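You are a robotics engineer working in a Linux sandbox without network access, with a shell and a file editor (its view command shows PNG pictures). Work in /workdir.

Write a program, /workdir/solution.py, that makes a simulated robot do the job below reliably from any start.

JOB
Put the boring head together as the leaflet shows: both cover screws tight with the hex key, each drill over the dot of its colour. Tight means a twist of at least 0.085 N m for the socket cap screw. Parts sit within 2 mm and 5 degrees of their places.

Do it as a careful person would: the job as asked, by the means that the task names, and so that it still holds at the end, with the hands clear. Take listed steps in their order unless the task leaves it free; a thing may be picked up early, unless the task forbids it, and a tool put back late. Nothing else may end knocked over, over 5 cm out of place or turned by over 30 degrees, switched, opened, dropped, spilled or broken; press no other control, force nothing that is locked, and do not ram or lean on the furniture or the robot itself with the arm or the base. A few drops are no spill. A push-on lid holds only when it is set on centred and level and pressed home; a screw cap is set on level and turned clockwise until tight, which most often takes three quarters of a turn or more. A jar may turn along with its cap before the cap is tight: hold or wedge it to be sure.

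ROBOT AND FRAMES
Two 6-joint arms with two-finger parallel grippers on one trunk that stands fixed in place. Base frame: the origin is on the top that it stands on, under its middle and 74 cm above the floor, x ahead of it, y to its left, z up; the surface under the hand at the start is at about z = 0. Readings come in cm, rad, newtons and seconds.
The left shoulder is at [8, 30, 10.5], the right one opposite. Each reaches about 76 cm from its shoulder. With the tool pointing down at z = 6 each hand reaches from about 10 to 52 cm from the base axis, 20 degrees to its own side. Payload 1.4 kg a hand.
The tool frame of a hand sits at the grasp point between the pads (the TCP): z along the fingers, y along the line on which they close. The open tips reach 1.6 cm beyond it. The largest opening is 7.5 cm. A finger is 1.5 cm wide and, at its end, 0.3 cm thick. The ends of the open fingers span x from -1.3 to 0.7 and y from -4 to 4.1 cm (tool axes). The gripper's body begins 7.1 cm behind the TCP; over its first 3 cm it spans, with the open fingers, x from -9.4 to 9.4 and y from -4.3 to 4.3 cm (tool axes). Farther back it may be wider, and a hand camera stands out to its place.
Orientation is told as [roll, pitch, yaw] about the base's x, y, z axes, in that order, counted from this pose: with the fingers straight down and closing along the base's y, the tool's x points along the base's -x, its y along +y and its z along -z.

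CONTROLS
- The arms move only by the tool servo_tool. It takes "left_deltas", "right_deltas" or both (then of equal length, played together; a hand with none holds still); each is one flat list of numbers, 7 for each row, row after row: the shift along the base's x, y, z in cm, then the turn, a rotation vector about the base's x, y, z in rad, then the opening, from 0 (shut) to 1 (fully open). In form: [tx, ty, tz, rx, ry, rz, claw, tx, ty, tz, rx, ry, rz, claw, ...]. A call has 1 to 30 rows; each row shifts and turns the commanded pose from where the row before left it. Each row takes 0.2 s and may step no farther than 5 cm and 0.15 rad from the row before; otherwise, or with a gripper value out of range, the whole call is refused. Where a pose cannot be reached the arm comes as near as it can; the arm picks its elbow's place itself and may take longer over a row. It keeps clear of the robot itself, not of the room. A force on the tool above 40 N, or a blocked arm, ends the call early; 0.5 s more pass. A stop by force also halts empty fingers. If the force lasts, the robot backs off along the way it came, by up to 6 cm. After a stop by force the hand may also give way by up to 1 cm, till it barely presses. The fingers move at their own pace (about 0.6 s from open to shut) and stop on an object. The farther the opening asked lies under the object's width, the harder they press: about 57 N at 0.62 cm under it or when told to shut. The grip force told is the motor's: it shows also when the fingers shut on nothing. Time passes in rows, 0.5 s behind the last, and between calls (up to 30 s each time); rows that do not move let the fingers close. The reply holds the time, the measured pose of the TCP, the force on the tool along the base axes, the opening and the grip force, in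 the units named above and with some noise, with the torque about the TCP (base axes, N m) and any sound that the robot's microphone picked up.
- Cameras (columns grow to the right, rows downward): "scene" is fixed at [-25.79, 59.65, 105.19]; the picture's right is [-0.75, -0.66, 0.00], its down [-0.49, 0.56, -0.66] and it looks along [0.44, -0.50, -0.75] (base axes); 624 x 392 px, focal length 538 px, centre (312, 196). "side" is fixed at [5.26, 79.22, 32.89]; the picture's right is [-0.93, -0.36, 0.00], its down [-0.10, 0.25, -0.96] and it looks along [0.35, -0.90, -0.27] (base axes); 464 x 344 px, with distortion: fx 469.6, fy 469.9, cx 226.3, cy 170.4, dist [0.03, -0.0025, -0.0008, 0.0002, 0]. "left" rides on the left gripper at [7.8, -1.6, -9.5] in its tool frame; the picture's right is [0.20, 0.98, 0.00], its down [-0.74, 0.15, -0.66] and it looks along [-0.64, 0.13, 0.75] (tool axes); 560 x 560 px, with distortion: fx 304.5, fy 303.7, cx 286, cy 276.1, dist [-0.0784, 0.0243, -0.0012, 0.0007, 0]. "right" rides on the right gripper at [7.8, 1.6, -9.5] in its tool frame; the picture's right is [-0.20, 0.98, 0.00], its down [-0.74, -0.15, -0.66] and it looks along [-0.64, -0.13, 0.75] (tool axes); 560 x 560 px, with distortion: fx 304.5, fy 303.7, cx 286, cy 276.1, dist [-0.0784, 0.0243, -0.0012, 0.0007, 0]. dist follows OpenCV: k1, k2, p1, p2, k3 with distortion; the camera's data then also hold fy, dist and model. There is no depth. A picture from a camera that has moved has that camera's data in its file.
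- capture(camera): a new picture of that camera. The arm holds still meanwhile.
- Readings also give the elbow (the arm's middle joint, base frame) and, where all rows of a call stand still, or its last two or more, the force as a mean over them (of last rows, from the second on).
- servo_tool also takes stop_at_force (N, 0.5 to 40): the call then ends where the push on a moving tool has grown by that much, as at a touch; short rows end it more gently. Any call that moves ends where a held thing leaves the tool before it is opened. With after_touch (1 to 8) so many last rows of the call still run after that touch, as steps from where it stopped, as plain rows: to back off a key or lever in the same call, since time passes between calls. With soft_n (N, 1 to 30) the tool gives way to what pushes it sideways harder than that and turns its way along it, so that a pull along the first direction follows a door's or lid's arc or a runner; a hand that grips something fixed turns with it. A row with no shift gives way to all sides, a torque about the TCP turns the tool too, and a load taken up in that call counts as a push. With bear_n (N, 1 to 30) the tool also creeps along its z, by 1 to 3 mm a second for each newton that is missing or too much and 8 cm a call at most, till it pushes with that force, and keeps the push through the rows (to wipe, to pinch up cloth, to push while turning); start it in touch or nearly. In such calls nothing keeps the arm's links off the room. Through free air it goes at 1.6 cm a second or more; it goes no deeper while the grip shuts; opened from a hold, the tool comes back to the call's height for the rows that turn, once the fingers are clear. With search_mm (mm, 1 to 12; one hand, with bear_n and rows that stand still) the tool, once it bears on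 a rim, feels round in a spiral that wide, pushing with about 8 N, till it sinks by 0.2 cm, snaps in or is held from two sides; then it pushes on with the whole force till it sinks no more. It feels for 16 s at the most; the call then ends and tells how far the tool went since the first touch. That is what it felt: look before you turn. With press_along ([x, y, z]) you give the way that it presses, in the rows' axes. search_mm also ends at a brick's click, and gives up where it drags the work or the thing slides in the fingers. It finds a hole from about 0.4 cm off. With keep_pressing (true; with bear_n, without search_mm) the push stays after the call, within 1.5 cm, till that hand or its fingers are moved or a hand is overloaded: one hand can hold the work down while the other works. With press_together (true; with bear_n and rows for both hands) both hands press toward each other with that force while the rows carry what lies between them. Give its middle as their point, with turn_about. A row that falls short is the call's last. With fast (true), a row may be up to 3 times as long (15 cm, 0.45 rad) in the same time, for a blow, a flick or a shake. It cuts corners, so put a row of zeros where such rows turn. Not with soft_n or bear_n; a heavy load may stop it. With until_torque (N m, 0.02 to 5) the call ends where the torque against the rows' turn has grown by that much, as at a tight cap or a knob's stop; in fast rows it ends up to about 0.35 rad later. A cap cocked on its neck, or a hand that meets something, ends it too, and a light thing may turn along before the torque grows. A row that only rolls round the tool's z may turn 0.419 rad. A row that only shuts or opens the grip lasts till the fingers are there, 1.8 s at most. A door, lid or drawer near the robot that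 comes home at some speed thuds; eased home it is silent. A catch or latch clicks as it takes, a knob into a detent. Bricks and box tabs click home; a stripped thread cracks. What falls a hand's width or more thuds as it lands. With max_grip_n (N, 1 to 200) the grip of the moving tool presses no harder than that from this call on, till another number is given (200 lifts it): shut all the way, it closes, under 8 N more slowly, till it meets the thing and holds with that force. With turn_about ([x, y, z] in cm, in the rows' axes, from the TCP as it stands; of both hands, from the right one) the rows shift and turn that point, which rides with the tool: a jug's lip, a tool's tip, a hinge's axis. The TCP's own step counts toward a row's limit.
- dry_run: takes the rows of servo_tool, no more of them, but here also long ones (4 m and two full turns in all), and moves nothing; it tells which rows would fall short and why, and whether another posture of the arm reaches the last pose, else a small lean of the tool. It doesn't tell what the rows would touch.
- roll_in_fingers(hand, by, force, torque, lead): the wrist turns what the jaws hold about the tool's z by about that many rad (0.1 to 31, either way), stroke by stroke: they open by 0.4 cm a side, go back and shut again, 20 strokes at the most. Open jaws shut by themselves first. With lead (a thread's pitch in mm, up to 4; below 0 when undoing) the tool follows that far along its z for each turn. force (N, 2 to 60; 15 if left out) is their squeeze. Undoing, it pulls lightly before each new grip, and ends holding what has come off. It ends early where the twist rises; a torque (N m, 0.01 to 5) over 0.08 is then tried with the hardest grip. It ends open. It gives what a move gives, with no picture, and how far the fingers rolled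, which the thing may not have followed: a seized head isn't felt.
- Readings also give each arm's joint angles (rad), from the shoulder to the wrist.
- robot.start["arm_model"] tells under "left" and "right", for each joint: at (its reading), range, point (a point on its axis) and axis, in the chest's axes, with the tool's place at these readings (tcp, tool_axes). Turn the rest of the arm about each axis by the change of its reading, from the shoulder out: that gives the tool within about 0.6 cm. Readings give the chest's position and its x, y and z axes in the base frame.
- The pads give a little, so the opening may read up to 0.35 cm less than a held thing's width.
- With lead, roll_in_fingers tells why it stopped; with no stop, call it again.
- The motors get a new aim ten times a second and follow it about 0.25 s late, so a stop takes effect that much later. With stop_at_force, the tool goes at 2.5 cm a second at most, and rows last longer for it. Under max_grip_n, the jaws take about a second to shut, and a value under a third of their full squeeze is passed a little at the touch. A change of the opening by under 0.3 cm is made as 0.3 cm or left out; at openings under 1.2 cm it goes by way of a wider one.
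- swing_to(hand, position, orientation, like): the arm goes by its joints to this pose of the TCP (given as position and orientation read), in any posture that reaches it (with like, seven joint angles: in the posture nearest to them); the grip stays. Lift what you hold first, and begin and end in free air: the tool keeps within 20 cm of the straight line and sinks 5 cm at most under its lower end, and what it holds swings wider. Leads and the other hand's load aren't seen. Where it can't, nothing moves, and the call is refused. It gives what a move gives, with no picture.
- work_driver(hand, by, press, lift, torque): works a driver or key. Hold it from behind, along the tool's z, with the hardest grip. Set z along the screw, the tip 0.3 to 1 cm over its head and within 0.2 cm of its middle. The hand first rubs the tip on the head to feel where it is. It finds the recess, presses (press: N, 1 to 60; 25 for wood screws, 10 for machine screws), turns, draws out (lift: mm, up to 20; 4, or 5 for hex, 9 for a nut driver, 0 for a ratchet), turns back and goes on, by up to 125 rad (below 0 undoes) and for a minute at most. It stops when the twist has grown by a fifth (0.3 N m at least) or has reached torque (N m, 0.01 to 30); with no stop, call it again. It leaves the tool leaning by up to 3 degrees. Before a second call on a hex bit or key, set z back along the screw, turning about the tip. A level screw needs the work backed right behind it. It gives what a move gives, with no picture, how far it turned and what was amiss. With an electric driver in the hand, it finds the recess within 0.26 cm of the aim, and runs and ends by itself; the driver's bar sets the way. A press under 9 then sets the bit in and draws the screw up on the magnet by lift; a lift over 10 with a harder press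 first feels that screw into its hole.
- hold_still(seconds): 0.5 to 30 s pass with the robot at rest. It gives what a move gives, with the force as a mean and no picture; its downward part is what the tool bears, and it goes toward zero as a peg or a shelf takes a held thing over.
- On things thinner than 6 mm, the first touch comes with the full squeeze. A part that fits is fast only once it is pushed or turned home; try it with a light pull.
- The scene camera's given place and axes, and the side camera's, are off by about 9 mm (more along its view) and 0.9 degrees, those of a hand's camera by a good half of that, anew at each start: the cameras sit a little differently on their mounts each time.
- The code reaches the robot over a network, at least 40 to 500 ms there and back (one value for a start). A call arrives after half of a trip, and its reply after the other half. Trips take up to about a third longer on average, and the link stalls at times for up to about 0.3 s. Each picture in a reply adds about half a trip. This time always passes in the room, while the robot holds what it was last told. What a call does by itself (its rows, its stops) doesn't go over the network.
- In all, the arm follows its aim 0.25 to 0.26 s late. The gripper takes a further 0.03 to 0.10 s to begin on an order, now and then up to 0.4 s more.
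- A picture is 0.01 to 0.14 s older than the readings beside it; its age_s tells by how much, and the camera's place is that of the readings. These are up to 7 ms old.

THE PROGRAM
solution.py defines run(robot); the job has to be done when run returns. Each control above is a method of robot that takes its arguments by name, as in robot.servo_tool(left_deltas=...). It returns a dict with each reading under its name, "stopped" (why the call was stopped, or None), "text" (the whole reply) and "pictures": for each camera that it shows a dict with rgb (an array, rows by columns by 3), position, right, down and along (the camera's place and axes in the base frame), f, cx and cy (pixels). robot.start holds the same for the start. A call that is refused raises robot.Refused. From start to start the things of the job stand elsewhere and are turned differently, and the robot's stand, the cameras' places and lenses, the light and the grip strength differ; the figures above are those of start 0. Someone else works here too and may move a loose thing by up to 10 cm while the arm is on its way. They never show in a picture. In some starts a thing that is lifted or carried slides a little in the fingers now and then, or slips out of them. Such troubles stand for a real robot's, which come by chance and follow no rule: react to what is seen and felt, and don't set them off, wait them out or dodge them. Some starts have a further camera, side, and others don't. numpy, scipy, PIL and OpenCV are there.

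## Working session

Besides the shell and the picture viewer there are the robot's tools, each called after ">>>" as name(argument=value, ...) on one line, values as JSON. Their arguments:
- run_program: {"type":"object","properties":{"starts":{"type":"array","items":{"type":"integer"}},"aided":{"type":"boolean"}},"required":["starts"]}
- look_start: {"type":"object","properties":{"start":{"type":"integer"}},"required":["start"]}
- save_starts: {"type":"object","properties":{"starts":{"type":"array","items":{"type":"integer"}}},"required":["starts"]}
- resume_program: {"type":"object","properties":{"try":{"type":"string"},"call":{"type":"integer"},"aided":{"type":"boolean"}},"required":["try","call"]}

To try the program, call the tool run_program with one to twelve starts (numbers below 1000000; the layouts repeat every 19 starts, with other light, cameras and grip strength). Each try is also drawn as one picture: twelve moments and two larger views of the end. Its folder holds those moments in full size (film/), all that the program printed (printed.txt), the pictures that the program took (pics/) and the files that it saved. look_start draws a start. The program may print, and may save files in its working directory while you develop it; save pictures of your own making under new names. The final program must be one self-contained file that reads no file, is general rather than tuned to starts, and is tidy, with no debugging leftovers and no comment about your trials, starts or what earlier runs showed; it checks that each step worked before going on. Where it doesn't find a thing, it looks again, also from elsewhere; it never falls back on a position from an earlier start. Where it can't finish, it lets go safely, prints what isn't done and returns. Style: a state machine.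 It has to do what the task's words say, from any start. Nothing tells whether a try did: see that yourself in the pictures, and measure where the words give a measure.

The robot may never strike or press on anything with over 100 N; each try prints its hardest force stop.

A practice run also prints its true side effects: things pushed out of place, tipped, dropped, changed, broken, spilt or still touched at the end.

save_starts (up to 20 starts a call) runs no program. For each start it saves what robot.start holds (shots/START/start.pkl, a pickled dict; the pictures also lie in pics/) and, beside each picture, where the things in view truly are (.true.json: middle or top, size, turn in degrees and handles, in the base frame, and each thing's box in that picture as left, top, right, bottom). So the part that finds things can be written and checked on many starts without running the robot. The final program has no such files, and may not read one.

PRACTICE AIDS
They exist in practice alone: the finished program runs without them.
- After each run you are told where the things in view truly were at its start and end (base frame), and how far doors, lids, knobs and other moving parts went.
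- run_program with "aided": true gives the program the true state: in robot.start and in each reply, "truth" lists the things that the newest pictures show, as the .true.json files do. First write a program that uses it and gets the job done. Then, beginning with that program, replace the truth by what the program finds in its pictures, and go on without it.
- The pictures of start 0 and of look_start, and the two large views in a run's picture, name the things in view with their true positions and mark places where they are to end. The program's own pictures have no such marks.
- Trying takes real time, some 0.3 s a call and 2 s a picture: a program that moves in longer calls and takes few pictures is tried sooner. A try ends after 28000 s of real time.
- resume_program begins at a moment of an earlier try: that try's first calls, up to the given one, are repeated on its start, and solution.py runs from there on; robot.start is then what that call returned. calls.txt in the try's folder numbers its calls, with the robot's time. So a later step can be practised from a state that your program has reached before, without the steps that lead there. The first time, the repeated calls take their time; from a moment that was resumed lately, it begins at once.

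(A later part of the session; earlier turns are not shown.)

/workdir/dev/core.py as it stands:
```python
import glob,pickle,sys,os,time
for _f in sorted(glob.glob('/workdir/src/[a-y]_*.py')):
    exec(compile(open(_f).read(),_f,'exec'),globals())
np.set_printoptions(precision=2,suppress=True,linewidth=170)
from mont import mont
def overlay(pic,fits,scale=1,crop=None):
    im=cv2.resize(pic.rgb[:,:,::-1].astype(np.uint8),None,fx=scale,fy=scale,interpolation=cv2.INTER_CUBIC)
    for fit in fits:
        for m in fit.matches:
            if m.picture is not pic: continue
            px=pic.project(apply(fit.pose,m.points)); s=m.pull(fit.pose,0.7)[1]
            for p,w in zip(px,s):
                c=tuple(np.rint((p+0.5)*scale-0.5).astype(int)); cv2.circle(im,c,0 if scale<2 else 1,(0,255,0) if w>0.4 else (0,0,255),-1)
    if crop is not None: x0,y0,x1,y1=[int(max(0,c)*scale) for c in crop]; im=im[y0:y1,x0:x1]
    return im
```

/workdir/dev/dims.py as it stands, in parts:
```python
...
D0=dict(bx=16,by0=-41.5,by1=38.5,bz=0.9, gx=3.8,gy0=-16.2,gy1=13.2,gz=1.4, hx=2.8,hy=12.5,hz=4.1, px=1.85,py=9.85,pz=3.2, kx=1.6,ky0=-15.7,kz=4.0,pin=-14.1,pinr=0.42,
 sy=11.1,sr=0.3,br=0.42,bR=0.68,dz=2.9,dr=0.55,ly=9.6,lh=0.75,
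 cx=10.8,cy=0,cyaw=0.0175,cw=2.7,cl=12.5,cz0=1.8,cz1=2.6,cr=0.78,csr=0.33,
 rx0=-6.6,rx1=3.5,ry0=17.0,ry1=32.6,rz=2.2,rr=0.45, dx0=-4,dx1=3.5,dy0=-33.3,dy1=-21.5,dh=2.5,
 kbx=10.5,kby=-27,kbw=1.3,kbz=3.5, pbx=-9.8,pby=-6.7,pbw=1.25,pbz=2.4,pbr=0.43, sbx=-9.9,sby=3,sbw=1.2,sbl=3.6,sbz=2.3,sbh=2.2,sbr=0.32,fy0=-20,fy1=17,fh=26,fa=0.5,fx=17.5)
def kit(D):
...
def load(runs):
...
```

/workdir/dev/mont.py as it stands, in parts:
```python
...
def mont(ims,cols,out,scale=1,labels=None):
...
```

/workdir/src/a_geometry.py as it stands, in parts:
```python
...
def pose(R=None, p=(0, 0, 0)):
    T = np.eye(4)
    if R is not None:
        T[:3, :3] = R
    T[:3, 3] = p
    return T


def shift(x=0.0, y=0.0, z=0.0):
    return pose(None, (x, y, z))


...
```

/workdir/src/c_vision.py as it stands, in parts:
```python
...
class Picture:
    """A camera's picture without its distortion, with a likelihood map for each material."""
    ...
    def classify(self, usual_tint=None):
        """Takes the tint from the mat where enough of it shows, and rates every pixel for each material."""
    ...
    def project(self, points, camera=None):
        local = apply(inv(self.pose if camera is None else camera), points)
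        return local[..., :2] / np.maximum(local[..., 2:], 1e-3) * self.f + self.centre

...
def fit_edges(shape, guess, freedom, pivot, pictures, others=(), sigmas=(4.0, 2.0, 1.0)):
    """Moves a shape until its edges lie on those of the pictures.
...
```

View /workdir/v/b.png

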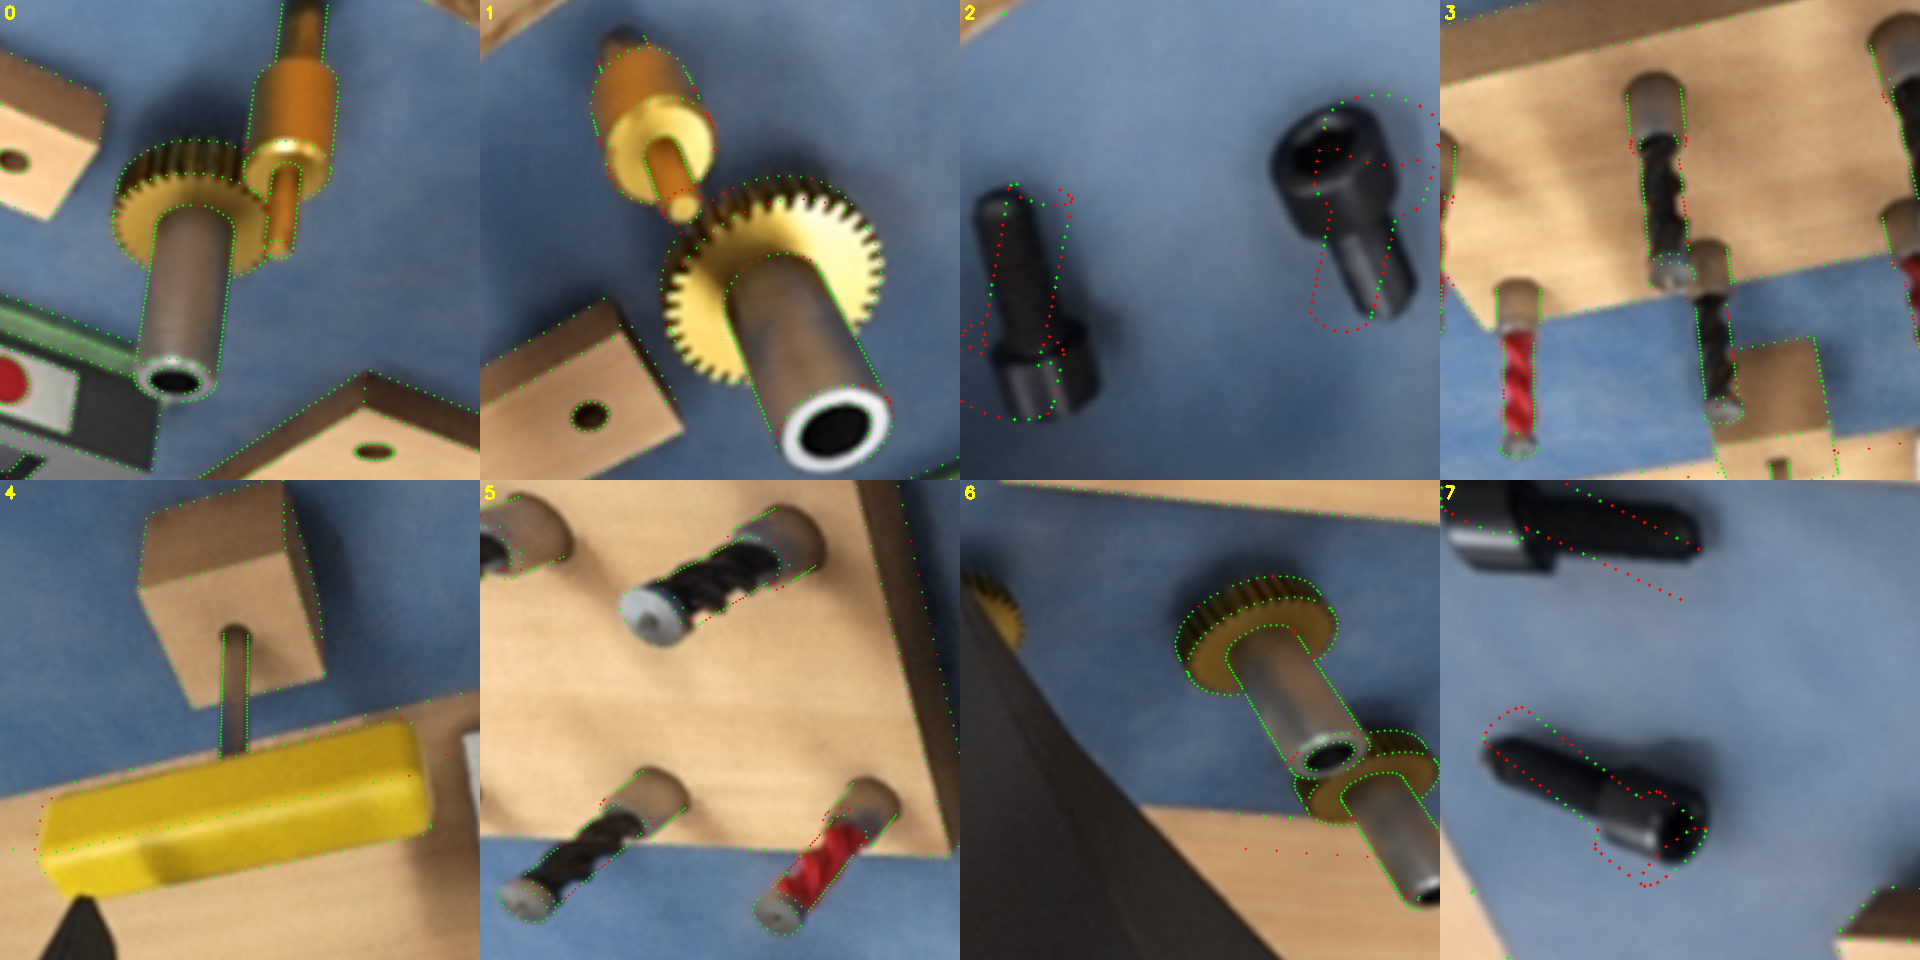

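```bash
cd /workdir; mkdir -p old && cp -r src old/src1 && cp dev/*.py old/ && cd dev && cat > leaf.py <<'E'
from dims import *
DK={**D0,**pickle.load(open('dims.pkl','rb'))[0]}
print({k:round(float(v),2) for k,v in DK.items()})
O={0:(37.5,-5),3:(32.5,5),18:(32.5,5),4:(32.5,-10),5:(37.5,0),7:(32.5,-5),9:(37.5,10),10:(32.5,10),13:(32.5,10),15:(32.5,10),16:(37.5,-5)}
ims=[]
for i in (0,3,4,9):
    s=pickle.load(open(f'../shots/{i}/start.pkl','rb')); p=Picture(s['pictures']['scene']).classify(); o=O.get(i,(37.5,5)); p.pose=shift(-o[0],-o[1],0)@p.told_pose
    K=kit(DK); f=fit_edges(K,np.eye(4),np.diag([1,1,1,.015,.015,.015]),p.pose[:3,3],[p],sigmas=(8,4,2,1)); print(f.support)
    im=overlay(p,[f],1.5); p.pose=inv(f.pose)@p.pose
    for c,r,zs in (((6,30),5,(0,7,14)),((6,-30),5,(0,7,14)),((0,0),5,(0,))):
      for z in zs:
        a=np.linspace(0,6.28,30); P=np.c_[c[0]-o[0]+r*np.cos(a),c[1]-o[1]+r*np.sin(a),a*0+z]
        cv2.polylines(im,[np.rint(p.project(P)*1.5).astype(np.int32)],True,(255,0,255),1)
    ims.append(im[45:-45,150:-100])
mont(ims,2,'../v/a.png')
E
python leaf.py
```

```text
{'bx': 15.97, 'by0': -41.48, 'by1': 38.37, 'bz': 0.94, 'gx': 3.76, 'gy0': -16.17, 'gy1': 13.13, 'gz': 1.41, 'hx': 2.9, 'hy': 12.59, 'hz': 4.1, 'px': 1.9, 'py': 9.9, 'pz': 3.14, 'kx': 1.58, 'ky0': -15.78, 'kz': 4.11, 'pin': -14.4, 'pinr': 0.41, 'sy': 11.2, 'sr': 0.29, 'br': 0.48, 'bR': 0.75, 'dz': 2.8, 'dr': 0.69, 'ly': 10.03, 'lh': 0.93, 'cx': 10.82, 'cy': -0.0, 'cyaw': 0.02, 'cw': 2.72, 'cl': 12.51, 'cz0': 1.83, 'cz1': 2.59, 'cr': 0.81, 'csr': 0.29, 'rx0': -6.4, 'rx1': 3.81, 'ry0': 16.8, 'ry1': 32.83, 'rz': 2.11, 'rr': 0.53, 'dx0': -4.3, 'dx1': 3.32, 'dy0': -33.12, 'dy1': -21.69, 'dh': 2.53, 'kbx': 10.52, 'kby': -27.01, 'kbw': 1.59, 'kbz': 3.9, 'pbx': -10.0, 'pby': -6.5, 'pbw': 1.29, 'pbz':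 2.31, 'pbr': 0.45, 'sbx': -10.0, 'sby': 3.26, 'sbw': 1.29, 'sbl': 3.54, 'sbz': 2.11, 'sbh': 2.25, 'sbr': 0.33, 'fy0': -19.97, 'fy1': 17.09, 'fh': 25.91, 'fa': 0.46, 'fx': 17.81}
0.6323594369060961
0.6030195199038497
0.6444668164315648
0.6729874828585984
```

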